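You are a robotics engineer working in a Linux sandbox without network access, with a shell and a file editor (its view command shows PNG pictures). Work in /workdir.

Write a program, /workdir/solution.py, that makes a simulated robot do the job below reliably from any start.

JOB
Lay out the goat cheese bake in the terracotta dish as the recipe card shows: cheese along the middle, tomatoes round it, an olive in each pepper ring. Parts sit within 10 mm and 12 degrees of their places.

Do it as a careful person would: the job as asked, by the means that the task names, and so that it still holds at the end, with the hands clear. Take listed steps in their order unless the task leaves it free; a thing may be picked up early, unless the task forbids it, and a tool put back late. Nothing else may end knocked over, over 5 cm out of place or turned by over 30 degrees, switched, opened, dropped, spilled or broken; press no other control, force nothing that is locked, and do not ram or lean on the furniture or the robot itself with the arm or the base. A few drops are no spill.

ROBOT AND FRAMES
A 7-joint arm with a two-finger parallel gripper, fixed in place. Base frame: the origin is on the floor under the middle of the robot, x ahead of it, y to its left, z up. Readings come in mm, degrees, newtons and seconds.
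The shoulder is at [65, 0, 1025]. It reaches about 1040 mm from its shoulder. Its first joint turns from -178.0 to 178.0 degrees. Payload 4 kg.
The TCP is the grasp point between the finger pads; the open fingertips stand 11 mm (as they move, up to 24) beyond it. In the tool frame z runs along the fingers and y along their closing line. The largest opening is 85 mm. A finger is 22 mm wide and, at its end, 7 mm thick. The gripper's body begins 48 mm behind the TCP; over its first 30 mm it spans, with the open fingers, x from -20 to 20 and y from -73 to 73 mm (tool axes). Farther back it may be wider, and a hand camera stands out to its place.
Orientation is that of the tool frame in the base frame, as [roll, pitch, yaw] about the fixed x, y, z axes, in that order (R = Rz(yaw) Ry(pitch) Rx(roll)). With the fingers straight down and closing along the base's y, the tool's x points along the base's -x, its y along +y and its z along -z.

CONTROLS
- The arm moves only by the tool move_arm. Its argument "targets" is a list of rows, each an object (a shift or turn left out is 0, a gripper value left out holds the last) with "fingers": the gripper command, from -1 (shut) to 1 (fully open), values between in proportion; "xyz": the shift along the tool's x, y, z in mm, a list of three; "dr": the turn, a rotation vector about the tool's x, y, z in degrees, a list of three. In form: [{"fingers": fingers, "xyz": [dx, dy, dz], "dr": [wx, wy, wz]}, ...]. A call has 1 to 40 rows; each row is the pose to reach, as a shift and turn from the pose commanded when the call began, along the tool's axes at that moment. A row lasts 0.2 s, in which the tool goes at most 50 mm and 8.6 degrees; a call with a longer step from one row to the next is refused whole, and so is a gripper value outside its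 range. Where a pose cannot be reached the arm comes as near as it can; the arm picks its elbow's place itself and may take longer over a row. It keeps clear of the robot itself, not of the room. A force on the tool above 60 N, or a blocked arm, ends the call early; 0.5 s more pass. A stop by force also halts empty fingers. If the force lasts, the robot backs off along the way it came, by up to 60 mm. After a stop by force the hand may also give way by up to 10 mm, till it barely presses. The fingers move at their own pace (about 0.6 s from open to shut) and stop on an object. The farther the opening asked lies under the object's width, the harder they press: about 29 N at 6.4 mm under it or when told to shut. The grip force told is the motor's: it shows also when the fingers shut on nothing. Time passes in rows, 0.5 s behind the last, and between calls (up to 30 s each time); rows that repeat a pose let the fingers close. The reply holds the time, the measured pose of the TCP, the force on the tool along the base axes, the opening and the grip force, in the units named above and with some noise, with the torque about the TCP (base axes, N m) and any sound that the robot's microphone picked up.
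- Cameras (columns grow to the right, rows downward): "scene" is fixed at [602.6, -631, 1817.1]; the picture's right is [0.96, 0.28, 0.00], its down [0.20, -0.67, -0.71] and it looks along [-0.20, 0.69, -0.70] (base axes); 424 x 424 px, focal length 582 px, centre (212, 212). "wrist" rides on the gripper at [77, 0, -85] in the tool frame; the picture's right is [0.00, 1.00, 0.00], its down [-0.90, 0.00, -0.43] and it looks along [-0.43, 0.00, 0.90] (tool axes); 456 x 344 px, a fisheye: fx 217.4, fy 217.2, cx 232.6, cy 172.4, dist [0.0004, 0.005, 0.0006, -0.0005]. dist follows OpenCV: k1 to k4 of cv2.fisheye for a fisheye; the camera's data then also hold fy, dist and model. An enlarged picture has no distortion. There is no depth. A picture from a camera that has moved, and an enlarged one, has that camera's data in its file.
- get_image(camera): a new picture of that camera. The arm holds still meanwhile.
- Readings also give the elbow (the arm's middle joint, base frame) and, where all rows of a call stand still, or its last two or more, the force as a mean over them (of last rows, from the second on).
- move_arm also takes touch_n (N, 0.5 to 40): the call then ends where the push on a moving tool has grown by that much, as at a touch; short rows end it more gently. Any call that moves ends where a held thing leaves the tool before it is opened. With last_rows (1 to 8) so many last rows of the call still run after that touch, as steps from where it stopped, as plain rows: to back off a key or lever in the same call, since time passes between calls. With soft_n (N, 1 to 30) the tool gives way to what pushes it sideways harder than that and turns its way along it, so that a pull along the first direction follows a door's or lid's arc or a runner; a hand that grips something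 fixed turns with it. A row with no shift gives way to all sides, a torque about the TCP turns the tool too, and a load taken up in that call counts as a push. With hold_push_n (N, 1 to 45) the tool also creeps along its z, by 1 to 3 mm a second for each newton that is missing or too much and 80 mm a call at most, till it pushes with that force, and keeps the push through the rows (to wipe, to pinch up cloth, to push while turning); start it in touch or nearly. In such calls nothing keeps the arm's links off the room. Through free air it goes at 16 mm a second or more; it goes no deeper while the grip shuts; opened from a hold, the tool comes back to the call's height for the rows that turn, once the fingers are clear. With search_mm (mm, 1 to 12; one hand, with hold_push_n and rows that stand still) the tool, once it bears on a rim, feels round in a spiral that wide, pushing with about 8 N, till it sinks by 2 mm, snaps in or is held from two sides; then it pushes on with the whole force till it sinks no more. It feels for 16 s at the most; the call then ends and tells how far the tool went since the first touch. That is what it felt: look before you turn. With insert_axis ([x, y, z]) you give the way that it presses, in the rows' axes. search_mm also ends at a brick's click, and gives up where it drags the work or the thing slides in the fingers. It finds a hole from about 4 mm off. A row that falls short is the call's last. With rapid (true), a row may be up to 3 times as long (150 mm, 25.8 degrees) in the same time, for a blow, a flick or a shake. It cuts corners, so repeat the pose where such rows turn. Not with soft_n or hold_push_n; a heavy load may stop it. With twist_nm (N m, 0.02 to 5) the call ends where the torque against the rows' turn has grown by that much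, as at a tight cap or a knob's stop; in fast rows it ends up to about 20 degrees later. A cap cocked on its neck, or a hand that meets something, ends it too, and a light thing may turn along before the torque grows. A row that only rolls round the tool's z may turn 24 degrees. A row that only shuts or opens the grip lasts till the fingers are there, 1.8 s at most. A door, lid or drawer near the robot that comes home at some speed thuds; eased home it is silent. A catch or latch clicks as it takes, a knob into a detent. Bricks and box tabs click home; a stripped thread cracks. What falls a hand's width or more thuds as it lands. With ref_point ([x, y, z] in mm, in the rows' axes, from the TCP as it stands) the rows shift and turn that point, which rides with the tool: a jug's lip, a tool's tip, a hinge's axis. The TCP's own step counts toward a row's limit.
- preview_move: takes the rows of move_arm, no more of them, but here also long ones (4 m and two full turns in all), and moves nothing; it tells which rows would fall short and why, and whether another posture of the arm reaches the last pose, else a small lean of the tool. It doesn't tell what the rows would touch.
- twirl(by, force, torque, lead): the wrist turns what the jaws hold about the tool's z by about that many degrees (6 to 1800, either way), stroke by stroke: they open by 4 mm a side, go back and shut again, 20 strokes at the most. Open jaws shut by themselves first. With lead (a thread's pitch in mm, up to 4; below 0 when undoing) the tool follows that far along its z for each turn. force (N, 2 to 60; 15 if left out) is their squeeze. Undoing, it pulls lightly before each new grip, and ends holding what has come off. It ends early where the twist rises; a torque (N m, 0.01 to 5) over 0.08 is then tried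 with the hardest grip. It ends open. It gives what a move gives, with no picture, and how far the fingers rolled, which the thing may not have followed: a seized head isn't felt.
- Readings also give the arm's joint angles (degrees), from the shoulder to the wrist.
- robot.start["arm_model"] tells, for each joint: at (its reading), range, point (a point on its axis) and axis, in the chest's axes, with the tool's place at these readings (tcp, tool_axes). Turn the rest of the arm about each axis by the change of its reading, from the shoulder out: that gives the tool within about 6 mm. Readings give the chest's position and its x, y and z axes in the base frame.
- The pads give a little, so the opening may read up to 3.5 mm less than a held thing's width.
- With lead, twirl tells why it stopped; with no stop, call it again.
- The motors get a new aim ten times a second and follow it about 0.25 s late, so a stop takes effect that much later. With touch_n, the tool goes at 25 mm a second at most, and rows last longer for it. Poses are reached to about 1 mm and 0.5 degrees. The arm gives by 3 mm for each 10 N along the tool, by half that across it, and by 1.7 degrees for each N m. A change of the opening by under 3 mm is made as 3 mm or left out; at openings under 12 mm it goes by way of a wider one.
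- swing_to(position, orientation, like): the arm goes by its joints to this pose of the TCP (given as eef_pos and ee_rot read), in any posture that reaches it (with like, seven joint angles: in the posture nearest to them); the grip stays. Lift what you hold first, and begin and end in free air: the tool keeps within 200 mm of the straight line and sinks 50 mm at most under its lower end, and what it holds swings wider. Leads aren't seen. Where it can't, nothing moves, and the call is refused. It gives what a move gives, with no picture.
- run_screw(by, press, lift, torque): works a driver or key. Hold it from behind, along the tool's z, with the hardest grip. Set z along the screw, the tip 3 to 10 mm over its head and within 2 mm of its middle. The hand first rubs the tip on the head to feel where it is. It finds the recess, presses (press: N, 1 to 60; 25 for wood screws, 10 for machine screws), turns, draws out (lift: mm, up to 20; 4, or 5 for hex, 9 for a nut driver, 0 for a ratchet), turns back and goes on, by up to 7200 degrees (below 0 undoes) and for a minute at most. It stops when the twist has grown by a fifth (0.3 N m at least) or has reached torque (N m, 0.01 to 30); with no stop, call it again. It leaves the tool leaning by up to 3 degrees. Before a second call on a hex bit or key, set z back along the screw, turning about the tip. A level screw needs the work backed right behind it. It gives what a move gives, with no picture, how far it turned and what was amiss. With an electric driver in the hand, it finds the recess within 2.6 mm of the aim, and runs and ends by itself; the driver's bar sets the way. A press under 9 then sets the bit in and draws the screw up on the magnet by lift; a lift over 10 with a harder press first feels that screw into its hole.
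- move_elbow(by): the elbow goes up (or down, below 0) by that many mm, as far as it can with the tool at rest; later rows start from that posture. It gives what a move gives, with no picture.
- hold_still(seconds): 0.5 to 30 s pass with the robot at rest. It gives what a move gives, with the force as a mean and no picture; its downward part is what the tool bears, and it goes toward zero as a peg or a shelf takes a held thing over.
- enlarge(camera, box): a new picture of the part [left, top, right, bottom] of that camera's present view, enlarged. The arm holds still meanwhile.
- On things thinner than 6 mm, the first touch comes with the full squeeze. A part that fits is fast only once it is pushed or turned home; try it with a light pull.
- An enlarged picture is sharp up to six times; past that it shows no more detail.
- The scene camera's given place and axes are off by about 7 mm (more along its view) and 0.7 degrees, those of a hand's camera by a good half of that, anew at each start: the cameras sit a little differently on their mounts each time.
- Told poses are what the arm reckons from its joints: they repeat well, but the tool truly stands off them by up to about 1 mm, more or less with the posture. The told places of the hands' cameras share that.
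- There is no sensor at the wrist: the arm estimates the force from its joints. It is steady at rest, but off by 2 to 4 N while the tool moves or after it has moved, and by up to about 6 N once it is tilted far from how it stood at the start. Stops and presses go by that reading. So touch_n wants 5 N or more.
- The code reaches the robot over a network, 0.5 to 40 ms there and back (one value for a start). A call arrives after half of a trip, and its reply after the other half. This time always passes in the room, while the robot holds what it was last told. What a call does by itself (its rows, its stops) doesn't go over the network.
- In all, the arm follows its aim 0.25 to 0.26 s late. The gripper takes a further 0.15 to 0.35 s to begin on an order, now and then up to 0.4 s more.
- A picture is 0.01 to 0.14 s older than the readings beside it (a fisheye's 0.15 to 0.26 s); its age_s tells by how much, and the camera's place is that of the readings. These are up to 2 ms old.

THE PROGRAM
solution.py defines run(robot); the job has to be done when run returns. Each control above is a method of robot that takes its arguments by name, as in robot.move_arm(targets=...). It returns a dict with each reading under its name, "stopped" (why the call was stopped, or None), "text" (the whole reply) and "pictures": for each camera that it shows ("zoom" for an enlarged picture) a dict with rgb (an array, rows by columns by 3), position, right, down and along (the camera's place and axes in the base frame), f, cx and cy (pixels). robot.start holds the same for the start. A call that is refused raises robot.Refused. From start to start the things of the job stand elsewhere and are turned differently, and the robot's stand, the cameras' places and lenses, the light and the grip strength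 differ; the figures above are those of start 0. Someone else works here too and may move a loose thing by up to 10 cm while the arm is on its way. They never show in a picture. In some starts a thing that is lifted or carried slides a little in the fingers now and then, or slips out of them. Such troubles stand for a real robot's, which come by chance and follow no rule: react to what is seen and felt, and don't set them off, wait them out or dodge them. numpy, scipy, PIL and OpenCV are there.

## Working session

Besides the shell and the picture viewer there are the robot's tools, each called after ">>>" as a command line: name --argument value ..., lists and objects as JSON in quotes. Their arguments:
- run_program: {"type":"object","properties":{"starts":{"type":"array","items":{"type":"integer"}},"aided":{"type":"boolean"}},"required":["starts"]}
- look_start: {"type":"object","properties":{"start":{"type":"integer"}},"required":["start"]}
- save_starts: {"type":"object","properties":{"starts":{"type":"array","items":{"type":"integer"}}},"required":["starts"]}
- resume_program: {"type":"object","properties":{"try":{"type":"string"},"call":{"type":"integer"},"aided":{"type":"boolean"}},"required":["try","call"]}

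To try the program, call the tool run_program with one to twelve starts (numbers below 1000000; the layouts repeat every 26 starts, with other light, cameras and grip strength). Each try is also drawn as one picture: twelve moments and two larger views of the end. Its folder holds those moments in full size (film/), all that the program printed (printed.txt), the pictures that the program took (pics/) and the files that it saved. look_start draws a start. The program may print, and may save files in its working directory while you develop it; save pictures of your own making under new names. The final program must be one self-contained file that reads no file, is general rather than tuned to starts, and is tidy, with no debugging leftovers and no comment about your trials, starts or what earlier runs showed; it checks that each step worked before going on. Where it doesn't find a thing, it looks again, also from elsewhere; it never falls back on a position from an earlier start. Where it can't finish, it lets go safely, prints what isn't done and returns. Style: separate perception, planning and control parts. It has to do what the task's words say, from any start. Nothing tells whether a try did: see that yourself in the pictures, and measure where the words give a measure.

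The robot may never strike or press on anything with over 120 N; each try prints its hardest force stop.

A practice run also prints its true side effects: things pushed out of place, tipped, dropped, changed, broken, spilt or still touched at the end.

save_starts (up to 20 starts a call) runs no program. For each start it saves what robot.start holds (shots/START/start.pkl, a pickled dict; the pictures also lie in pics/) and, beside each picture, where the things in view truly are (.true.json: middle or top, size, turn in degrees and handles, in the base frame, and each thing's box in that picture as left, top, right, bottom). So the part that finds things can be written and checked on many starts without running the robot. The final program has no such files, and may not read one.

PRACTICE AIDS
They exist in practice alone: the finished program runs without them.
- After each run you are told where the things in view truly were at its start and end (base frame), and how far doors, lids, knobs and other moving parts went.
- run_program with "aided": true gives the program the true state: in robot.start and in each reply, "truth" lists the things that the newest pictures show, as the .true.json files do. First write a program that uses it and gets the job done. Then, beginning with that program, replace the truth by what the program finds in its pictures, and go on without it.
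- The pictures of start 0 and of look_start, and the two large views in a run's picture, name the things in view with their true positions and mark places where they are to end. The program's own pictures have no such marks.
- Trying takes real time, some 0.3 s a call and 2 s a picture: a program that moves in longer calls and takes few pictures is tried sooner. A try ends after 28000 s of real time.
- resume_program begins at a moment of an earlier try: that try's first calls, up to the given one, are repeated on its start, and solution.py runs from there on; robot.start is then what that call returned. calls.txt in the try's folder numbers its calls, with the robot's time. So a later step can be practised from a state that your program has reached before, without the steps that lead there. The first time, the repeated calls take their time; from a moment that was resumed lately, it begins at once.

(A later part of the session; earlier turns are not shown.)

```bash
cd /workdir; wc -l src/*.py; cat src/a_head.py src/d_planning.py
```

```text
  194 src/a_head.py
  295 src/b_perception.py
  358 src/c_fitting.py
  398 src/d_planning.py
  160 src/e_control.py
  531 src/f_job.py
 1936 total
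"""Lay out the goat cheese bake in the terracotta dish, as the recipe card shows.

Units are mm, degrees and newtons; positions are in the base frame unless noted.
The file has five parts: facts and geometry, perception, planning, control, the job.
"""
from contextlib import suppress
from dataclasses import dataclass, replace
from functools import cache, cached_property
from itertools import pairwise, product
from operator import attrgetter, itemgetter

import cv2
import numpy as np
from scipy import ndimage
from scipy.interpolate import CubicSpline
from scipy.signal import resample
from scipy.spatial.transform import Rotation

# ======================================================================================
# Facts and geometry
# ======================================================================================

CHEESE, TOMATO, RING, OLIVE = "cheese round", "tomato", "pepper ring", "olive"
SIZE = {CHEESE: (48.0, 48.0, 20.0), TOMATO: (61.7, 38.5, 33.0),
        RING: (41.0, 41.0, 10.0), OLIVE: (23.0, 17.6, 17.2)}
ROUND = (CHEESE, RING)

TABLE_Z = 740.0
TRAY_Z = TABLE_Z + 4
BOARD_Z = TABLE_Z + 12
SAUCE_Z = TABLE_Z + 11.3
CHEESE_TOP_Z = SAUCE_Z + SIZE[CHEESE][2]
RIM_Z = TABLE_Z + 43
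DISH_RADII = np.array([169.8, 110.7])
BOARD_SIZE = np.array([270.0, 240.0])
CARD_WIDTH, CARD_LENGTH, CARD_SLOPE = 432.0, 305.0, np.radians(60)

SHOULDER = np.array([65.0, 0.0, 1025.0])
UP = np.array([0.0, 0.0, 1.0])


def wrap(angle, period=360.0):
    return (angle + period / 2) % period - period / 2


def heading(angle):
    return np.array([np.cos(np.radians(angle)), np.sin(np.radians(angle)), 0.0])


def bearing(vector):
    return np.degrees(np.arctan2(vector[1], vector[0]))


def unit(vectors):
    return vectors / (np.linalg.norm(vectors, axis=-1, keepdims=True) + 1e-12)


def turn(rotation_vector):
    return Rotation.from_rotvec(rotation_vector, degrees=True).as_matrix()


def turn_vector(matrix):
    return Rotation.from_matrix(matrix).as_rotvec(degrees=True)


def yawed_and_rolled(yaw, roll):
    return turn(UP * yaw) @ turn([roll, 0, 0])


def tilt_to(direction):
    """The shortest turn that takes the vertical to this direction, as a rotation vector."""
    axis = np.cross(UP, direction)
    return unit(axis) * np.degrees(np.arctan2(np.linalg.norm(axis), direction[2]))


def spacing(a, b):
    """Distance between two points as seen from above."""
    return float(np.hypot(a[0] - b[0], a[1] - b[1]))


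def grid(*axes):
    return np.stack(np.meshgrid(*axes, indexing="ij"), -1).reshape(-1, len(axes))


@dataclass(frozen=True, eq=False)
class Frame:
    """A position with three axes (the columns of `axes`)."""
    origin: np.ndarray
    axes: np.ndarray

    @staticmethod
    def level(x, y, z, yaw):
        return Frame(np.array([x, y, z], float), turn(UP * yaw))

    @property
    def yaw(self):
        return bearing(self.axes[:, 0])

    @property
    def tilt(self):
        return np.degrees(np.arccos(min(1.0, abs(self.axes[2, 2]))))

    def outer(self, points):
        return np.asarray(points, float) @ self.axes.T + self.origin

    def inner(self, points):
        return (np.asarray(points, float) - self.origin) @ self.axes

    def shifted(self, shift):
        return Frame(self.origin + shift, self.axes)

    def inverse(self):
        return Frame(-self.origin @ self.axes, self.axes.T)

    def __matmul__(self, other):
        return Frame(self.outer(other.origin), self.axes @ other.axes)


@dataclass(frozen=True, eq=False)
class Part:
    """A piece of food. Its frame lies in its middle, x towards a tomato's wide end."""
    kind: str
    frame: Frame
    score: float = 0.0

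    @staticmethod
    def lying(kind, underside, axes):
        return Part(kind, Frame(underside - UP * Part(kind, Frame(0 * UP, axes)).foot, axes))

    @property
    def centre(self):
        return self.frame.origin

    @property
    def foot(self):
        """The height of its lowest point."""
        half, rise = np.array(SIZE[self.kind]) / 2, self.frame.axes[2]
        if self.kind in ROUND:
            return self.centre[2] - half[0] * np.hypot(*rise[:2]) - half[2] * abs(rise[2])
        return self.centre[2] - np.linalg.norm(half * rise)

    @property
    def underside(self):
        return np.r_[self.centre[:2], self.foot]

    @property
    def on_edge(self):
        return self.kind in ROUND and self.frame.tilt > 50

    @property
    def roll(self):
        """How far it is turned about its long axis."""
        return np.degrees(np.arctan2(self.frame.axes[2, 1], self.frame.axes[2, 2]))

    @property
    def rolled_over(self):
        return self.kind not in ROUND and abs(self.roll) > 30

    def upright(self):
        """The part as it would lie if it had not rolled."""
        return replace(self, frame=Frame.level(*self.centre, self.frame.yaw))


def fingertip(opening):
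    """How far the fingertips stand beyond the TCP."""
    return np.sqrt(57.1 ** 2 - (opening / 2 - 4.9) ** 2) - 32.5


def finger_thickness(behind_tip):
    return np.interp(behind_tip, [5, 7, 9, 14, 20, 35, 50], [7, 10.5, 12, 13.3, 14, 20, 32])


def card_distance(card, points):
    """Distance to the recipe card and its stand. The card's frame lies in the middle of
    its foot, x pointing to its back."""
    back, across, up = np.moveaxis(card.inner(points), -1, 0)
    return np.maximum.reduce([np.abs(across) - CARD_WIDTH / 2,
                              up * np.cos(CARD_SLOPE) - back * np.sin(CARD_SLOPE),
                              up - CARD_LENGTH * np.sin(CARD_SLOPE)])


def board_distance(board, points):
    """Distance from the cutting board's outline as seen from above, below 0 inside."""
    beyond = np.abs(board.inner(points)[..., :2]) - BOARD_SIZE / 2
    return np.linalg.norm(np.maximum(beyond, 0), axis=-1) + np.minimum(beyond.max(-1), 0)


def rim_distance(dish, points):
    """Distance from the dish's outline as seen from above, below 0 inside."""
    scaled = dish.inner(points)[..., :2] / DISH_RADII + 1e-9
    size = np.linalg.norm(scaled, axis=-1)
    return (size - 1) * size / np.linalg.norm(scaled / DISH_RADII, axis=-1)


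# ======================================================================================
# Planning
# ======================================================================================

@dataclass(frozen=True)
class Place:
    """Where the recipe wants a part, in the dish's frame, and the place that it lies on."""
    kind: str
    x: float
    y: float
    yaw: float = 0.0
    on: "Place" = None

    @property
    def frame(self):
        floor = CHEESE_TOP_Z if self.on else SAUCE_Z
        return Frame.level(self.x, self.y, floor - TABLE_Z + SIZE[self.kind][2] / 2, self.yaw)

    @property
    def stack(self):
        """This place and those under it."""
        return [self] + (self.on.stack if self.on else [])

    def error(self, frame):
        """How far a part with this frame in the dish is off: in mm and in degrees."""
        twist = 0 if self.kind in ROUND else wrap(frame.yaw - self.yaw, 180)
        return np.linalg.norm(frame.origin - self.frame.origin), max(abs(twist), frame.tilt)

    def __str__(self):
        return f"{self.kind} at ({self.x:.0f}, {self.y:.0f}) in the dish"


def recipe():
    """The card's steps in their order: cheese, tomatoes on either side, rings, olives."""
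    cheeses = [Place(CHEESE, x, 0) for x in (-60, 0, 60)]
    tomatoes = [Place(TOMATO, x, side * y, side * yaw) for side in (1, -1)
                for x, y, yaw in ((-74, 51, 16.5), (74, 51, -16.5), (0, 61, 0))]
    rings = [Place(RING, cheese.x, 0, on=cheese) for cheese in cheeses]
    olives = [Place(OLIVE, ring.x, 0, on=ring) for ring in rings]
    return cheeses + tomatoes + rings + olives


class Trouble(Exception):
    """A step did not work out."""


UPPER_ARM, FOREARM, WRIST_BACK = 420.8, 314.3, 309.5
LEAST_STRETCH, MOST_STRETCH = 280.0, 722.0
MOST_TWIST, MOST_TILT, LEAST_BEND = 138.0, 58.0, 6.0
WIDE_OPEN = 85.0
APPROACH = 55.0
CARRY_Z = RIM_Z + 20
VIEW_DISTANCE = {CHEESE: 240.0, TOMATO: 240.0, RING: 240.0, OLIVE: 175.0}
BERTH = {CHEESE: 2.0, RING: 0.0}  # extra room that the fingers leave beside a round part
FINGERS_DOWN = np.diag([1.0, -1.0, -1.0])


def pointing(yaw, lean):
    """Tool axes: fingers down at this yaw, then leaned by this rotation vector."""
    return turn(lean) @ turn(UP * yaw) @ FINGERS_DOWN


def yaw_and_lean(axes):
    lean = tilt_to(-axes[:, 2])
    return bearing(turn(-lean) @ axes[:, 0]), lean


def wrist(tool):
    """The wrist as seen from the shoulder."""
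    return tool.outer([0, 0, -WRIST_BACK]) - SHOULDER


def twist(tool):
    """About how far the last joint is turned for this pose."""
    return wrap(yaw_and_lean(tool.axes)[0] - bearing(wrist(tool)))


def reach_margin(tool):
    stretch = np.linalg.norm(wrist(tool))
    return min(stretch - LEAST_STRETCH, MOST_STRETCH - stretch)


def wrist_bend(tool):
    """How far the hand hangs down from the line of the forearm, with the elbow up.
    Below 0 the wrist would flip over."""
    stretch = np.linalg.norm(wrist(tool))
    cosine = (FOREARM ** 2 + stretch ** 2 - UPPER_ARM ** 2) / (2 * FOREARM * stretch)
    forearm = np.arccos(np.clip(cosine, -1, 1)) - np.arcsin(wrist(tool)[2] / stretch)
    hand = np.arctan2(-tool.axes[2, 2], tool.axes[:, 2] @ heading(bearing(wrist(tool))))
    return np.degrees(hand - forearm)


def comfortable(tool):
    return (abs(twist(tool)) < MOST_TWIST and wrist_bend(tool) > LEAST_BEND
            and tool.axes[2, 2] < -np.cos(np.radians(MOST_TILT)))


def backed(tool, distance):
    return tool.shifted(-distance * tool.axes[:, 2])


@cache
def hand_points(opening):
    """Points on the fingers, the gripper's body, the camera and the wrist, in the tool frame."""
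    tip = fingertip(opening)
    fingers = [(x, side * (opening / 2 + share * finger_thickness(behind)), tip - behind)
               for behind, x, side, share in grid([0, 2.5, 5, 7, 9, 14, 20, 27, 35, 50],
                                                  [-11, -5.5, 0, 5.5, 11], [-1, 1], [0, 1])]
    return np.r_[fingers, grid([-20, 20], np.linspace(-73, 73, 7), [-48, -78]),
                 grid([55, 110], [-30, 0, 30], [-65, -160]),
                 50 * SPOKES[::4] - 180 * UP, 55 * SPOKES[::4] - WRIST_BACK * UP]


@dataclass(frozen=True, eq=False)
class Surroundings:
    """What the hand has to keep clear of. `loose` parts are known only roughly; `shunned`
    are tool poses in which a grip has failed."""
    card: Frame
    dish: Frame = None
    board: Frame = None
    placed: tuple = ()
    loose: tuple = ()
    shunned: tuple = ()

    def card_room(self, tool):
        return card_distance(self.card, tool.outer(hand_points(WIDE_OPEN))).min()

    def room(self, points):
        """The least distance of these points from anything. Heights are known well, so
        room above a flat top counts fourfold. The hand may not straddle the dish's wall."""
        def above(level):
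            return 4 * (points[:, 2] - level)

        rim = rim_distance(self.dish, points)
        wall = np.interp(points[:, 2], [SAUCE_Z, RIM_Z], [-10, -5]) - rim
        beside_wall = np.minimum(wall, above(SAUCE_Z)) if np.median(rim) < -4 else rim
        gaps = [above(TABLE_Z), card_distance(self.card, points) - 12,
                np.maximum(beside_wall, points[:, 2] - RIM_Z)]
        if self.board:
            gaps.append(np.maximum(board_distance(self.board, points) - 1, above(BOARD_Z)))
        for part in self.placed + self.loose:
            local, half = part.frame.inner(points), np.array(SIZE[part.kind]) / 2
            if part in self.loose:
                half = np.array([half[0], half[0], half[2] + 4])
            if part.kind in ROUND:
                gap = np.maximum(np.hypot(*local.T[:2]) - half[0] - BERTH[part.kind],
                                 4 * (local[:, 2] - half[2]))
            else:
                radii = np.linalg.norm(local / half, 2.3, axis=1)
                gap = np.linalg.norm(local, axis=1) * (1 - 1 / radii)
            gaps.append(np.maximum(gap, -2) if part in self.loose else gap)
        return np.min(gaps)

    def failures(self, tool):
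        """How often a grip much like this one has failed."""
        return sum(np.linalg.norm(tool.origin - other.origin) < 4
                   and abs(tool.axes[:, 1] @ other.axes[:, 1]) > 0.95 for other in self.shunned)


@dataclass(frozen=True, eq=False)
class Grip:
    """A way to hold a part: the tool's frame in the part's frame, and the width held."""
    tool: Frame
    width: float
    cost: float


@dataclass(frozen=True, eq=False)
class Transfer:
    """A plan for one part: where and how wide the hand takes it and where it lets go."""
    part: Part = None
    grip: Grip = None
    pick: Frame = None
    put: Frame = None
    opening: float = 0.0
    cost: float = np.inf

    @property
    def result(self):
        return Part(self.part.kind, self.put @ self.grip.tool.inverse())

    @property
    def is_nudge(self):
        move = self.pick.inverse() @ self.put
        return (np.linalg.norm(move.origin) < 14 and np.linalg.norm(turn_vector(move.axes)) < 35
                and not self.part.rolled_over)


# The choices for a grip, each with its cost: the closing line's angle to the part's long
# axis, the fingertips' height above its underside, and its place across the pads.
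HOLDS = {CHEESE: ({90: 0}, {5: 0, 9: 1, 13: 3}, {0: 0}),
         RING: ({90: 0}, {2: 0, 4: 1.5, 6: 4}, {0: 0}),
         TOMATO: ({90: 0, 270: 0}, {7: 0.5, 9: 0, 11: 1.5}, {0: 0}),
         OLIVE: ({90: 0, 270: 0}, {5.5: 0}, {0: 0, -5: 1.5, 5: 1.5})}
# By how much the closing line may slope on an oblong part, each with its cost.
ROLLS = {TOMATO: {0: 0, -10: 1, 10: 1, -20: 8, 20: 8},
         OLIVE: {0: 0, -10: 5, 10: 5, -20: 10, 20: 10}}
# Grips that free an olive from a tight spot, but may turn it.
SKEW_ANGLES = {angle: abs(angle % 180 - 90) / 15 for angle in range(0, 360, 15)}
# By how much the fingers may stand wider than a part as they come down, each with its cost.
GAPS = {kind: {16: 0, 8: 1.5} for kind in SIZE} | {TOMATO: {16: 0, 8: 1.5, 4: 6}}
RELEASE_GAP = 2.0
LEAST_ROOM = -4.0
DETOUR_COST = 6.0


@cache
def cross_grips(kind, skew=False):
    """The ways to hold a part across its middle."""
    length, breadth, height = SIZE[kind]
    angles, heights, sides = HOLDS[kind]
    angles = SKEW_ANGLES if skew and kind == OLIVE else angles
    rolls, pitches = ROLLS.get(kind, {0: 0}), range(-32, 33, 8)
    least_depth, firm_depth = (3.5, 7.5) if kind == TOMATO else (-2.5, 2.0)
    found = []
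    for angle, tips, aside, roll, pitch in product(angles, heights, sides, rolls, pitches):
        axes = turn(UP * (angle + 90)) @ FINGERS_DOWN @ turn([roll, 0, 0]) @ turn([0, pitch, 0])
        beyond_middle = (height / 2 - tips - 11 * abs(axes[2, 0])) / abs(axes[2, 2])
        if beyond_middle < least_depth:
            continue
        width = np.linalg.norm(heading(angle) * [length, breadth, 0])
        if kind not in ROUND:
            width *= np.sqrt(1 - (min(0, beyond_middle) / (height / 2)) ** 2)
        cost = angles[angle] + heights[tips] + sides[aside]
        cost += rolls[roll] + abs(pitch) / 8 + max(0, firm_depth - beyond_middle)
        tool = Frame(axes @ [aside, 0, beyond_middle - fingertip(width)], axes)
        found.append(Grip(tool, width, cost))
    return found


def edge_grips(kind):
    """The ways to hold a round part that stands on its edge: across its whole width."""
    width = SIZE[kind][0]
    turns = [FINGERS_DOWN @ turn([0, pitch, 0]) for pitch in (70, -70, 90, -90, 50, -50)]
    return [Grip(Frame(axes @ [0, 0, 10 - fingertip(width)], axes), width, 0) for axes in turns]


def end_grips(kind):
    """The ways to hold an oblong part by its ends, so that leaning the hand rolls it."""
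    length, beyond_middle = SIZE[kind][0], 6 if kind == TOMATO else 1
    tools = [Frame(0 * UP, pointing(yaw, 0 * UP) @ turn([0, pitch, 0]))
             for yaw, pitch in grid([90, 270], range(-56, 57, 8))]
    return [Grip(backed(tool, fingertip(length) - beyond_middle), length, 3 + tool.tilt / 30)
            for tool in tools]


def parking_grips(part):
    """All ways to get hold of a part, also those too inexact to lay it in its place."""
    if part.on_edge:
        return edge_grips(part.kind)
    grips = cross_grips(part.kind, skew=True) + (end_grips(TOMATO) if part.kind == TOMATO else [])
    return as_rolled(part, grips)


def as_rolled(part, grips):
    """Grips meant for an upright part, fitted to one that may have rolled over."""
    back = Frame(0 * UP, turn([-part.roll if part.rolled_over else 0, 0, 0]))
    return [replace(grip, tool=back @ grip.tool) for grip in grips]


def best_pose(kind, frame, grip, gap, around):
    """The cost and the best tool pose for this grip on a part in this frame, with the
    fingers opening by a gap."""
    hand = np.r_[hand_points(grip.width), hand_points(grip.width + gap)]
    best = np.inf, None
    for yaw in range(0, 360, 15) if kind in ROUND else [0]:
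        tool = frame @ Frame.level(0, 0, 0, yaw) @ grip.tool
        raised = tool.shifted(UP * (CARRY_Z - TABLE_Z))
        margin = min(reach_margin(pose) for pose in (tool, raised, backed(tool, APPROACH)))
        if margin < 0 or not comfortable(tool):
            continue
        cost = (twist(tool) / 110) ** 2 + tool.tilt / 20 + max(0, 20 - margin) / 20
        cost += 8 * around.failures(tool)
        if cost < best[0]:
            room = around.room(tool.outer(hand))
            cost += max(0, 6 - room) ** 2 / 3 if room > LEAST_ROOM else np.inf
            best = min(best, (cost, tool), key=itemgetter(0))
    return best


def plan_transfer(part, grips, goals, around):
    """The best way to take a part to one of the goals: pairs of a frame and a cost.
    The plan's cost is infinite if there is no way."""
    plan = Transfer()
    for grip in sorted(grips, key=attrgetter("cost")):
        for gap, extra in GAPS[part.kind].items():
            if grip.cost + extra >= plan.cost:
                break
            pick_cost, pick = best_pose(part.kind, part.frame, grip, gap, around)
            for goal, goal_cost in goals:
                cost = grip.cost + extra + pick_cost + goal_cost
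                if cost < plan.cost:
                    put_cost, put = best_pose(part.kind, goal, grip, RELEASE_GAP, around)
                    if cost + put_cost < plan.cost:
                        plan = Transfer(part, grip, pick, put, grip.width + gap, cost + put_cost)
    return plan


def plan_placing(part, goals, around):
    """The best way to take a part straight to its place."""
    return plan_transfer(part, cross_grips(part.kind), goals, around)


def resting_frames(part, spots, roll=0.0):
    """The frames in which a part may be let go on these spots, an oblong one with this roll.
    One that stands on its edge is let go at a slant, from which it falls flat."""
    if part.on_edge:
        turns = [turn(45 * heading(side)) for side in range(0, 360, 45)]
    elif part.kind in ROUND:
        turns = [np.eye(3)]
    else:
        turns = [yawed_and_rolled(yaw, roll) for yaw in range(0, 360, 45)]
    return [Part.lying(part.kind, spot, axes).frame for spot in spots for axes in turns]


def plan_righting(part, spots, around):
    """The best way to lay a part that has rolled over on one of these free spots, rolled
    back as far as the hand can lean."""
    rests = sorted({max(0, abs(part.roll) - back) for back in (88, 76, 64, 48)})
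    stops = [(stop, rest / 4) for rest in rests
             for stop in resting_frames(part, spots, np.copysign(rest, part.roll))]
    return plan_transfer(part, as_rolled(part, end_grips(part.kind)), stops, around)


def plan_parking(part, spots, around):
    """The best way to lay a part on one of these free spots, if possible the right way up."""
    plan = plan_righting(part, spots, around) if part.rolled_over else Transfer()
    if plan.cost < np.inf:
        return plan
    stops = [(stop, 0) for stop in resting_frames(part, spots, part.roll * part.rolled_over)]
    return plan_transfer(part, parking_grips(part), stops, around)


def plan_detour(part, spots, goals, around):
    """The best way to lay a part on one of these free spots, so turned that it can be
    taken anew from there to a goal. The plan's cost covers both legs."""
    stops = [(stop, DETOUR_COST + plan_placing(Part(part.kind, stop), goals, around).cost)
             for stop in resting_frames(part, spots)]
    return plan_transfer(part, parking_grips(part), sorted(stops, key=itemgetter(1)), around)


def plan_view(seat, eye, target, around, turned=0, leaned=0, baseline=0):
    """Tool poses that put the camera, which sits at `seat` on the tool, at `eye` and a
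    baseline to the side of it, with the target in view. The tool is twisted and leaned
    outward about as asked; a place out of reach is drawn in."""
    outward = heading(bearing(eye - SHOULDER))
    inward = outward * np.sign(450 - spacing(eye, SHOULDER))
    options = grid(np.arange(0, 400, 20), np.arange(-120, 121, 20), np.arange(-18, 25, 6), [1, -1])
    costs = np.abs(options[:, :3] - [0, turned, leaned]) @ [1 / 2, 1 / 15, 1 / 4]
    for pull, yaw, lean, side in options[np.argsort(costs, kind="stable")]:
        axes = pointing(bearing(outward) + yaw, np.cross(outward, UP) * lean)
        first = Frame(eye + pull * inward - axes @ seat.origin, axes)
        poses = first, first.shifted(side * baseline * axes[:, 1])
        sights = [unit((tool @ seat).inner(target)) for tool in poses]
        if (all(reach_margin(tool) > 0 and abs(twist(tool)) < MOST_TWIST for tool in poses)
                and all(-0.5 < sight[1] < 0.1 and sight[2] > 0.8 for sight in sights)
                and all(tool.outer(hand_points(WIDE_OPEN))[:, 2].min() > CARRY_Z for tool in poses)
                and all(around.card_room(tool) > 30 for tool in poses)):
            return poses
    raise Trouble("no place to look from")


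def straight_path(start, goal, step, turn_step=6.0):
    """Poses on the straight line from start to goal, a step apart at most."""
    move = start.inverse() @ goal
    rotation = turn_vector(move.axes)
    count = int(max(np.linalg.norm(move.origin) / step, np.linalg.norm(rotation) / turn_step)) + 1
    return [start @ Frame(share * move.origin, turn(share * rotation))
            for share in np.arange(1, count + 1) / count]


def plan_path(start, start_twist, goal, around, step):
    """Poses from start to goal, a step apart at most. The way bends where a straight one
    would leave the arm's reach or come near the card."""
    (yaw, lean), (goal_yaw, goal_lean) = yaw_and_lean(start.axes), yaw_and_lean(goal.axes)
    swing = (bearing(wrist(goal)) + twist(goal)) - (bearing(wrist(start)) + start_twist)
    swing += wrap(goal_yaw - yaw - swing)
    distance = np.linalg.norm(goal.origin - start.origin)
    angle = abs(swing) + np.linalg.norm(goal_lean - lean)
    count = int(1.3 * max(distance / step, angle / 7.5)) + 1
    shares = np.arange(1, count + 1) / count
    shares -= 0.2 * np.sin(2 * np.pi * shares) / (2 * np.pi)

    def path(bend):
        for share in shares:
            point = start.origin + share * (goal.origin - start.origin)
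            pull = np.clip(450 - spacing(point, SHOULDER), -distance / 4, distance / 4)
            point = point + heading(bearing(point - SHOULDER)) * pull * bend * np.sin(np.pi * share)
            yield Frame(point, pointing(yaw + share * swing, lean + share * (goal_lean - lean)))

    def shortfall(poses):
        return max(max(0, -5 - reach_margin(pose), 25 - around.card_room(pose)) for pose in poses)

    poses = min((list(path(bend)) for bend in (0, 0.25, 0.5, 0.75, 1)), key=shortfall)
    legs = pairwise([start, *poses])
    return [pose for leg in legs for pose in straight_path(*leg, 1.15 * step, 8)]
```

```bash
cd /workdir; cat src/f_job.py
```

```text
# ======================================================================================
# The job
# ======================================================================================

class Cook:
    """Finds the things, then fills the recipe's places one by one, checking each."""
    FAINT_FIT, SURE_FIT = 0.35, 0.45
    GOOD, FAIR, TOLERABLE = (6.5, 7.5), (8.0, 9.0), (10.0, 12.0)  # mm and degrees off a place
    TRIES, ROLLING_TRIES = 24, 12
    AWKWARD = {CHEESE: 16, TOMATO: 28, RING: 16, OLIVE: 16}  # costs that call for a second grip
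    OLIVE_TWIST = 3.0  # an olive is a little skew, and turns back by this as it is handled
    # For each turn of the hand, where the camera stands over the dish to see its rim.
    RIM_VIEWS = {-100: (40, 70, 300), -40: (60, -80, 380), 0: (10, 0, 240),
                 40: (60, 80, 380), 100: (40, -70, 300)}

    def __init__(self, robot):
        self.robot, self.arm = robot, Arm(robot)
        self.camera = Camera(self.arm)
        self.card = self.dish = self.board = self.wood = None
        self.loose = {kind: [] for kind in SIZE}  # parts still to take, as roughly seen
        self.placed = {}  # for each filled place, its part in the dish's frame
        self.vacated = []  # parts as they lay flat before they were taken
        self.shunned = []  # tool poses in which a grip failed
        self.setbacks = []  # points where loose parts gave trouble
        self.restless = {OLIVE}  # kinds that may have rolled over; tomatoes only after a mishap
        self.surveys = 0
        self.places = recipe()
        self.tries = dict.fromkeys(self.places, 0)

    def lying_at(self, place):
        return replace(self.placed[place], frame=self.dish @ self.placed[place].frame)

    def note(self, place, part):
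        self.placed[place] = replace(part, frame=self.dish.inverse() @ part.frame)

    def around(self, loose=(), without=()):
        """The surroundings, leaving out the parts at some places."""
        placed = tuple(self.lying_at(place) for place in self.placed if place not in without)
        return Surroundings(self.card, self.dish, self.board,
                            placed, tuple(loose), tuple(self.shunned))

    def pile(self, place):
        """The filled ones of this place and those on it, in the order to empty them in."""
        pile = [other for other in self.places if other in self.placed and place in other.stack]
        return sorted(pile, key=lambda other: other.kind == CHEESE)

    def in_dish(self, point):
        return rim_distance(self.dish, point) < 0

    def go(self, pose, opening=WIDE_OPEN):
        """Take the empty hand to a pose."""
        self.arm.rise(min(pose.origin[2], CARRY_Z + 50))
        self.arm.aimed_opening = opening
        self.arm.travel(pose, self.around())

    def go_to_view(self, eye, target, **how):
        """Take the camera to a viewpoint. Returns the pose for a second view beside it."""
        first, second = plan_view(self.camera.seat, eye, target, self.around(), **how)
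        with suppress(Trouble):  # a view is of use even if the arm stops short
            self.go(first)
        return second

    def overview(self, spot):
        spot = spot * [1, 1, 0] + TABLE_Z * UP
        self.go_to_view(spot + 450 * UP, spot, leaned=20)
        return self.camera.look()

    def find(self, views, kind, centre, reach):
        """Parts of a kind that are not yet in their places."""
        taken = [part.centre for part in self.around().placed if part.kind == kind]
        found = find_parts(views, kind, centre, reach, self.card, self.wood, self.dish)
        return [part for part in found
                if all(spacing(part.centre, other) > 0.6 * SIZE[kind][1] + 8 for other in taken)]

    def remember(self, part, score):
        """Put a part on the list of loose ones; the highest score is taken first."""
        self.forget(part)
        self.loose[part.kind].append(replace(part, score=score))

    def forget(self, part):
        self.loose[part.kind] = [other for other in self.loose[part.kind]
                                 if spacing(other.centre, part.centre) > SIZE[part.kind][1] * 0.8]

    # ---- getting the bearings ----

    def prepare(self):
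        self.search_card()
        self.arm.rise(1075)
        self.search_dish()
        self.calibrate()
        self.survey()

    def search_card(self):
        reply = self.robot.start
        for _ in range(3):
            self.card = find_card(View.of(reply["pictures"]["scene"]))
            if self.card:
                return
            reply = self.robot.get_image(camera="scene")
        raise Trouble("the recipe card was not found")

    def search_dish(self):
        """Look for the dish in front of the card, then farther afield."""
        for back, across in ((-250, 0), (-280, 150), (-280, -150), (-380, 0),
                             (-250, 350), (-250, -350)):
            spot = self.card.outer([back, across, 0])
            view = self.overview(spot)
            self.wood = wood_tone(view, self.card) if self.wood is None else self.wood
            dish = find_dish(view, spot, self.card, self.wood)
            if dish:
                return self.set_dish(dish)
        raise Trouble("the dish was not found")

    def set_dish(self, dish):
        """Of the dish's two ends, +x stays the same one: at first the right or far one."""
        wanted = self.dish.yaw if self.dish else self.card.yaw - 55
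        self.dish = Frame.level(*dish.origin, wanted + wrap(dish.yaw - wanted, 180))

    def calibrate(self):
        """Look at the dish's rim from all round, to learn how the camera truly sits."""
        for _ in range(3):
            middle, views = self.dish.origin + (RIM_Z - TABLE_Z) * UP, []
            for turned, eye in self.RIM_VIEWS.items():
                offset = turn(UP * (bearing(middle - SHOULDER) + turned)) @ eye
                self.go_to_view(middle + offset, middle, turned=turned)
                views.append(self.camera.zoom(middle, 200))
            mount, dish, support = measure_mount(views, self.dish)
            if support > self.SURE_FIT:
                self.camera.mount = self.camera.mount @ mount
                return self.set_dish(dish)
            self.search_dish()
        raise Trouble("the dish's rim could not be measured")

    def survey(self):
        """Look over the table for the board and the parts, each time from other places."""
        middle = self.card.inner(self.dish.origin)[1]
        back, shift = ((-250, 0), (-380, -100), (-130, 100))[self.surveys % 3]
        self.surveys += 1
        views = [self.overview(self.card.outer([back, middle + across + shift, 0]))
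                 for across in (330, 0, -220, -440)]
        board = find_board(views, self.dish.origin, self.card, self.wood)
        self.board = measure_board(views, board) if board else self.board
        self.loose = {kind: self.find(views, kind, self.dish.origin, 760) for kind in SIZE}

    # ---- looking closely ----

    def levels(self, part):
        """The heights of the surfaces that a part may rest on where it is."""
        if self.in_dish(part.centre):
            return [SAUCE_Z, CHEESE_TOP_Z]
        floor = TRAY_Z if part.kind == TOMATO else TABLE_Z
        if self.board is None:
            return [floor, BOARD_Z]
        edge = board_distance(self.board, part.centre)
        if edge < -6:
            return [BOARD_Z]
        return [floor, BOARD_Z] if edge < SIZE[part.kind][0] / 2 + 8 else [floor]

    def measure(self, views, guess, place=None):
        """Fit a part. One that is near its place lies level there."""
        if place:
            home = Part(place.kind, self.dish @ place.frame)
            level = replace(guess, frame=Frame.level(*guess.centre[:2], home.centre[2], 0))
            part = measure_part(views, level, [home.foot], [0])
            if part.score > self.SURE_FIT and spacing(part.centre, home.centre) < 10:
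                return part
        low, high = (SAUCE_Z, RIM_Z) if self.in_dish(guess.centre) else (TABLE_Z, BOARD_Z + 6)
        rises = np.arange(low - 3, high + 4, 3) + SIZE[guess.kind][2] / 2 - guess.centre[2]
        return measure_part(views, guess, self.levels(guess), rises)

    def spot(self, view, guess):
        """Find a loose part again in a new view; it may have been moved."""
        near = self.find([view], guess.kind, guess.centre, 150)
        if not near:
            raise Trouble(f"no {guess.kind} lies where one was seen")
        return likeliest(near, guess.centre)

    def inspect(self, guess, attempt, place=None):
        """Measure the part at a place or the loose one near a guess, at each attempt from
        other sides. Returns it and its loose neighbours."""
        distance, radius = VIEW_DISTANCE[guess.kind], SIZE[guess.kind][0] / 2 + 25
        for _ in range(3):
            aside = self.go_to_view(guess.centre + distance * UP, guess.centre,
                                    turned=(0, 70, -70)[attempt % 3], baseline=0.42 * distance)
            wide = self.camera.look()
            before, guess = guess, guess if place else self.spot(wide, guess)
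            if spacing(guess.centre, before.centre) < 15:
                break
        views = [self.camera.zoom(guess.centre, radius)]
        self.go(aside)
        views.append(self.camera.zoom(guess.centre, radius))
        part = self.measure(views, guess, place)
        if part.kind in self.restless and place is None:
            part = measure_roll(views, part)
        if part.score < (self.SURE_FIT if attempt < 3 else self.FAINT_FIT):
            raise Trouble(f"the {guess.kind} could not be made out")
        neighbours = [other for kind in SIZE for other in self.find([wide], kind, part.centre, 130)
                      if other.score > SURE_LIKENESS[kind] and apart(part, other)]
        return part, neighbours

    def setbacks_with(self, part):
        return sum(spacing(point, part.centre) < 25 for point in self.setbacks)

    def credible(self, part):
        return part.score > SURE_LIKENESS[part.kind] and self.setbacks_with(part) < 4

    def is_stray(self, part):
        return self.credible(part) and self.in_dish(part.centre)

    def locate(self, kind):
        """Measure a loose part of this kind: a stray in the dish if there is one, else the
        likeliest, sparing those that gave trouble."""
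        if not any(map(self.credible, self.loose[kind])):
            self.survey()
            self.check_dish()
        if not self.loose[kind]:
            raise Trouble(f"no {kind} was found")
        guess = max(self.loose[kind], key=lambda part: (
            self.is_stray(part), self.credible(part), part.score - self.setbacks_with(part) / 2))
        self.forget(guess)
        try:
            # From the side, something tall may look like a part: see it from high above first.
            doubtful = guess.score < SURE_LIKENESS[kind] + 0.08 and not self.in_dish(guess.centre)
            seen = self.spot(self.overview(guess.centre), guess) if doubtful else guess
            part, neighbours = self.inspect(seen, self.setbacks_with(guess))
        except Trouble:
            self.setbacks.append(guess.centre)
            raise
        self.forget(part)
        return part, neighbours

    def verify(self, place):
        """Measure the part at a place from near by. If it is not there, it counts as loose."""
        known = self.lying_at(place)
        for attempt in range(2):
            with suppress(Trouble):
                part, neighbours = self.inspect(known, attempt, place)
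                self.note(place, part)
                return part, neighbours
        del self.placed[place]
        self.remember(known, 2)
        raise Trouble(f"the {place} is not there")

    def view_dish(self):
        """Measure the dish again, wherever it now stands. Returns a view of all of it and
        two closer ones of its inside."""
        for _ in range(3):
            middle = self.dish.origin + 30 * UP
            aside = self.go_to_view(middle + 270 * UP, middle, leaned=6, baseline=100)
            whole = self.camera.zoom(middle, 200)
            dish, support = measure_dish([whole], self.dish)
            shift = spacing(dish.origin, self.dish.origin)
            if support > self.SURE_FIT and shift < 10:
                if shift > 1.5 or abs(wrap(dish.yaw - self.dish.yaw)) > 1:
                    self.set_dish(dish)
                first = self.camera.zoom(middle, 120)
                self.go(aside)
                return [whole, first, self.camera.zoom(middle, 120)]
            self.search_dish()
        raise Trouble("the dish could not be made out")

    def follow_up(self, views, place):
        """The part at a place as these views of the whole dish show it. The score 0 means
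        that they do not show it well, which calls for a closer look."""
        known = self.lying_at(place)
        part = recheck_part(views, known)
        seen = part.score > self.FAINT_FIT
        unmoved = seen and spacing(part.centre, known.centre) < 2.5
        if place.kind == OLIVE:  # too small to be measured from here
            return known if unmoved else replace(known, score=0)
        if place.kind == CHEESE and len(self.pile(place)) > 1:
            return rested(part, [SAUCE_Z]) if seen else known  # its ring hides most of it
        if unmoved and 0 < 0.8 * known.score < part.score:
            return rested(part, self.levels(part))
        part = self.measure(views, known, place)
        return part if part.score > self.FAINT_FIT else replace(known, score=0)

    def check_dish(self):
        """Check every part that was put in the dish, and look for strays."""
        views = self.view_dish()
        for place in self.placed:
            self.note(place, self.follow_up(views[1:], place))
        for kind in SIZE:
            for part in self.find(views, kind, self.dish.origin, 180):
                if self.in_dish(part.centre):
                    self.remember(part, 1.5 if part.score > SURE_LIKENESS[kind] else part.score)

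    # ---- moving a part ----

    def goals(self, place):
        """The frames in which a part fills this place, each with a cost."""
        frame = self.dish @ place.frame
        if place.kind == OLIVE:  # the fingers do not fit into the ring, so it is let go just above
            over_ring = (self.lying_at(place.on).centre - frame.origin) * [1, 1, 0]
            return [(frame.shifted(over_ring) @ Frame.level(0, 0, drop, yaw + self.OLIVE_TWIST),
                     drop / 2) for drop in (0, 3, 5.7, 8, 11) for yaw in (0, 180)]
        if place.kind == TOMATO:  # a little farther out, a finger has room beside the cheese
            outward = frame.axes[:, 1] * np.sign(place.y)
            return [(frame.shifted(outward * shift) @ Frame.level(0, 0, 0, yaw),
                     shift / 3 + yaw / 6) for yaw in (0, 180) for shift in (0, 1.5, 3)]
        return [(frame, 0)]

    def loose_beside(self, part):
        return [other for parts in self.loose.values() for other in parts if apart(part, other)]

    def free_spots(self, part):
        """A few points near a part where another lay flat before. The tray is for tomatoes."""
        spots = [other.underside for other in self.vacated
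                 if part.kind == TOMATO or other.kind != TOMATO]
        spots = [spot for spot in spots if rim_distance(self.dish, spot) > 40
                 and all(spacing(spot, other.centre) > 60 for other in self.loose_beside(part))
                 and (self.board is None or abs(board_distance(self.board, spot)) > 25)]
        if (part.kind == TOMATO or part.on_edge) and not self.in_dish(part.centre):
            spots.append(part.underside)
        return sorted(spots, key=lambda spot: spacing(spot, part.centre))[:4]

    def pick(self, plan):
        arm, part = self.arm, plan.part
        hover = backed(plan.pick, APPROACH)
        self.go(hover.shifted(UP * max(0, CARRY_Z + 25 - hover.origin[2])), plan.opening)
        arm.slide(hover)
        again = recheck_part([self.camera.zoom(part.centre, SIZE[part.kind][0] / 2 + 22)], part)
        if again.score < 0.3 or spacing(again.centre, part.centre) > 3.5:
            raise Trouble(f"the {part.kind} has moved")
        if arm.feel_to(plan.pick, 5) > 2.5 or not arm.grip(part.kind, plan.grip.width):
            self.shunned.append(plan.pick)
            raise Trouble(f"the fingers did not get hold of the {part.kind}")

    def carry(self, plan, goal):
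        """Lift the held part and bring it above a pose."""
        arm = self.arm

        def above(pose):
            foot = Part(plan.part.kind, pose @ plan.grip.tool.inverse()).foot
            return pose.shifted(UP * max(8, CARRY_Z - foot))

        start = arm.pose
        if arm.slide(start.shifted(UP * 8), 4) or arm.slide(above(start), 20) or not arm.holding:
            raise Trouble(f"the {plan.part.kind} slipped out")
        arm.travel(above(goal), self.around(), step=30)
        if not arm.holding:
            raise Trouble(f"the {plan.part.kind} slipped out")

    def set_down(self, plan, goal):
        if self.arm.feel_to(goal.shifted(UP * 0.3), 4) > 14 and self.arm.holding:
            raise Trouble(f"something is in the way of the {plan.part.kind}")
        self.arm.release()

    def transfer(self, plan):
        self.pick(plan)
        if plan.is_nudge:
            self.arm.slide(self.arm.pose.shifted(UP * 1.5))
            self.arm.feel_to(plan.put.shifted(UP * 1.5), 2)
        else:
            self.carry(plan, plan.put)
            if self.in_dish(plan.put.origin) and not dish_stands(self.camera.look(), self.dish):
                raise Trouble("the dish has moved")
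        self.set_down(plan, plan.put)

    def recover(self, plan):
        """After a setback: lay a part that is still held back where it was and free the
        hand. Returns the part as it should now lie, roughly."""
        arm, part = self.arm, plan.part
        if arm.holding and spacing(arm.pose.origin, plan.pick.origin) > 5:
            with suppress(Trouble):
                self.carry(plan, plan.pick)
        if arm.holding:
            arm.feel_to(arm.pose.shifted(UP * (plan.pick.origin[2] - arm.pose.origin[2])), 4)
        under_hand = arm.pose.outer(plan.grip.tool.inverse().origin)
        arm.release()
        if spacing(under_hand, part.centre) < 40:
            return part
        return replace(part, frame=Frame.level(*under_hand[:2], part.centre[2], 0))

    def lose(self, part, place):
        """Note where a part was left that did not get where it should."""
        home = place and (self.dish @ place.frame).origin
        if part.kind == TOMATO:
            self.restless.add(TOMATO)
        if place and part.kind != TOMATO and spacing(part.centre, home) < 22:
            roughly = Frame.level(*part.centre[:2], home[2], part.frame.yaw)
            self.note(place, Part(part.kind, roughly))
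        else:
            self.remember(part, 1.5)
            self.setbacks.append(part.centre)

    def carry_out(self, plan, place):
        """Move a part to or from a place, or a stray out of the dish if the place is None."""
        self.placed.pop(place, None)
        if plan.part.frame.tilt < LEVEL and not self.in_dish(plan.part.centre):
            self.vacated.append(plan.part)
        try:
            self.transfer(plan)
        except Trouble:
            self.lose(self.recover(plan), place)
            raise
        if self.in_dish(plan.result.centre):
            self.note(place, plan.result)
        else:
            self.remember(plan.result, 2)

    def park(self, part, neighbours, place=None):
        """Lay a part from the dish, or one that has fallen over, flat on the table."""
        loose = neighbours + [other for other in self.loose_beside(part) if self.credible(other)
                              and all(apart(other, neighbour) for neighbour in neighbours)]
        plan = plan_parking(part, self.free_spots(part), self.around(loose, [place]))
        if plan.cost == np.inf:
            self.lose(part, place)
            raise Trouble(f"no room to lay the {part.kind} aside")
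        self.carry_out(plan, place)

    def clear(self, place):
        """Empty a place and those on it, to be filled again in their order."""
        for other in self.pile(place):
            self.park(*self.verify(other), other)

    def obstacle(self, part, neighbours, own):
        """The place that is easiest to clear so that the fingers can get at a part, or None."""
        def parking_cost(thing, loose, without):
            around = self.around(loose, [own, *without])
            return plan_parking(thing, self.free_spots(thing), around).cost

        easiest, least = None, np.inf
        for place in self.placed:
            pile = self.pile(place)
            if place == own or np.linalg.norm(self.lying_at(place).centre - part.centre) > 70:
                continue
            effort = 8 * len(pile) + parking_cost(part, neighbours, pile)
            if effort < least:
                effort += parking_cost(self.lying_at(pile[0]), [part, *neighbours], pile[:1])
            if effort < least:
                easiest, least = place, effort
        return easiest

    def bring(self, part, neighbours, place):
        """Take a part to its place; where that is awkward, to a better spot for a new grip."""
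        if part.rolled_over and self.tries[place] > self.ROLLING_TRIES:
            part = part.upright()
        if part.on_edge or part.rolled_over:
            return self.park(part, neighbours, place)
        goals, around = self.goals(place), self.around(neighbours, [place])
        plan = plan_placing(part, goals, around)
        if plan.cost > self.AWKWARD[part.kind]:
            detour = plan_detour(part, self.free_spots(part), goals, around)
            plan = detour if detour.cost < plan.cost else plan
        if plan.cost < np.inf:
            return self.carry_out(plan, place)
        if place not in self.placed:
            self.lose(part, place)
        obstacle = self.obstacle(part, neighbours, place)
        if obstacle is None:
            raise Trouble(f"no room or reach to move the {part.kind}")
        self.clear(obstacle)

    def fill(self, place):
        """Take the next step towards having a part lie well in this place."""
        if place in self.placed:
            part, neighbours = self.verify(place)
            if self.settled(place):
                return
        strays = [kind for kind in SIZE
                  if kind != place.kind and any(map(self.is_stray, self.loose[kind]))]
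        if any(other != place for other in self.pile(place)):
            self.clear(place)
        elif place in self.placed:
            self.bring(part, neighbours, place)
        elif strays:
            self.park(*self.locate(strays[0]))
        else:
            self.bring(*self.locate(place.kind), place)
        self.check_dish()

    # ---- the whole job ----

    def within(self, place, limits):
        part = self.placed.get(place)
        return bool(part and part.score > 0 and np.all(np.less(place.error(part.frame), limits)))

    def settled(self, place):
        """A part is set right readily while nothing is in the way, else only if need be."""
        later = self.places[self.places.index(place) + 1:]
        free = place.kind != OLIVE and not any(other in self.placed for other in later)
        return self.within(place, self.GOOD if free and self.tries[place] < 4 else self.FAIR)

    def next_place(self):
        for place in self.places:
            ready = place.on is None or place.on in self.placed
            if ready and not self.settled(place) and self.tries[place] < self.TRIES:
                return place
        return None

    def look_again(self, place):
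        """After a setback: look for the missing part on the table, now and then in its very
        place, where it may have fallen, and see what has become of the dish."""
        if place not in self.placed and self.tries[place] % 2 == 0:
            self.survey()
        if place not in self.placed and self.tries[place] % 5 == 0:
            self.note(place, Part(place.kind, self.dish @ place.frame))
        self.check_dish()

    def work(self):
        self.prepare()
        while place := self.next_place():
            self.tries[place] += 1
            try:
                self.fill(place)
            except Trouble as trouble:
                print(f"Trying again: {trouble}.")
                with suppress(Trouble):
                    self.look_again(place)

    def withdraw(self):
        """Leave the hand empty and well above the table."""
        if self.arm.holding:
            self.arm.feel_to(self.arm.pose.shifted(UP * (BOARD_Z - self.arm.pose.origin[2])), 4)
            self.arm.release()
        self.arm.rise(CARRY_Z + 100)

    def undone(self):
        return [place for place in self.places if not self.within(place, self.TOLERABLE)]


def run(robot):
    cook = Cook(robot)
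    try:
        cook.work()
    except (Trouble, robot.Refused) as trouble:
        print(f"Stopped: {trouble}.")
    cook.withdraw()
    undone = cook.undone()
    print("Not done: " + "; ".join(map(str, undone)) if undone else "The bake is laid out.")
```

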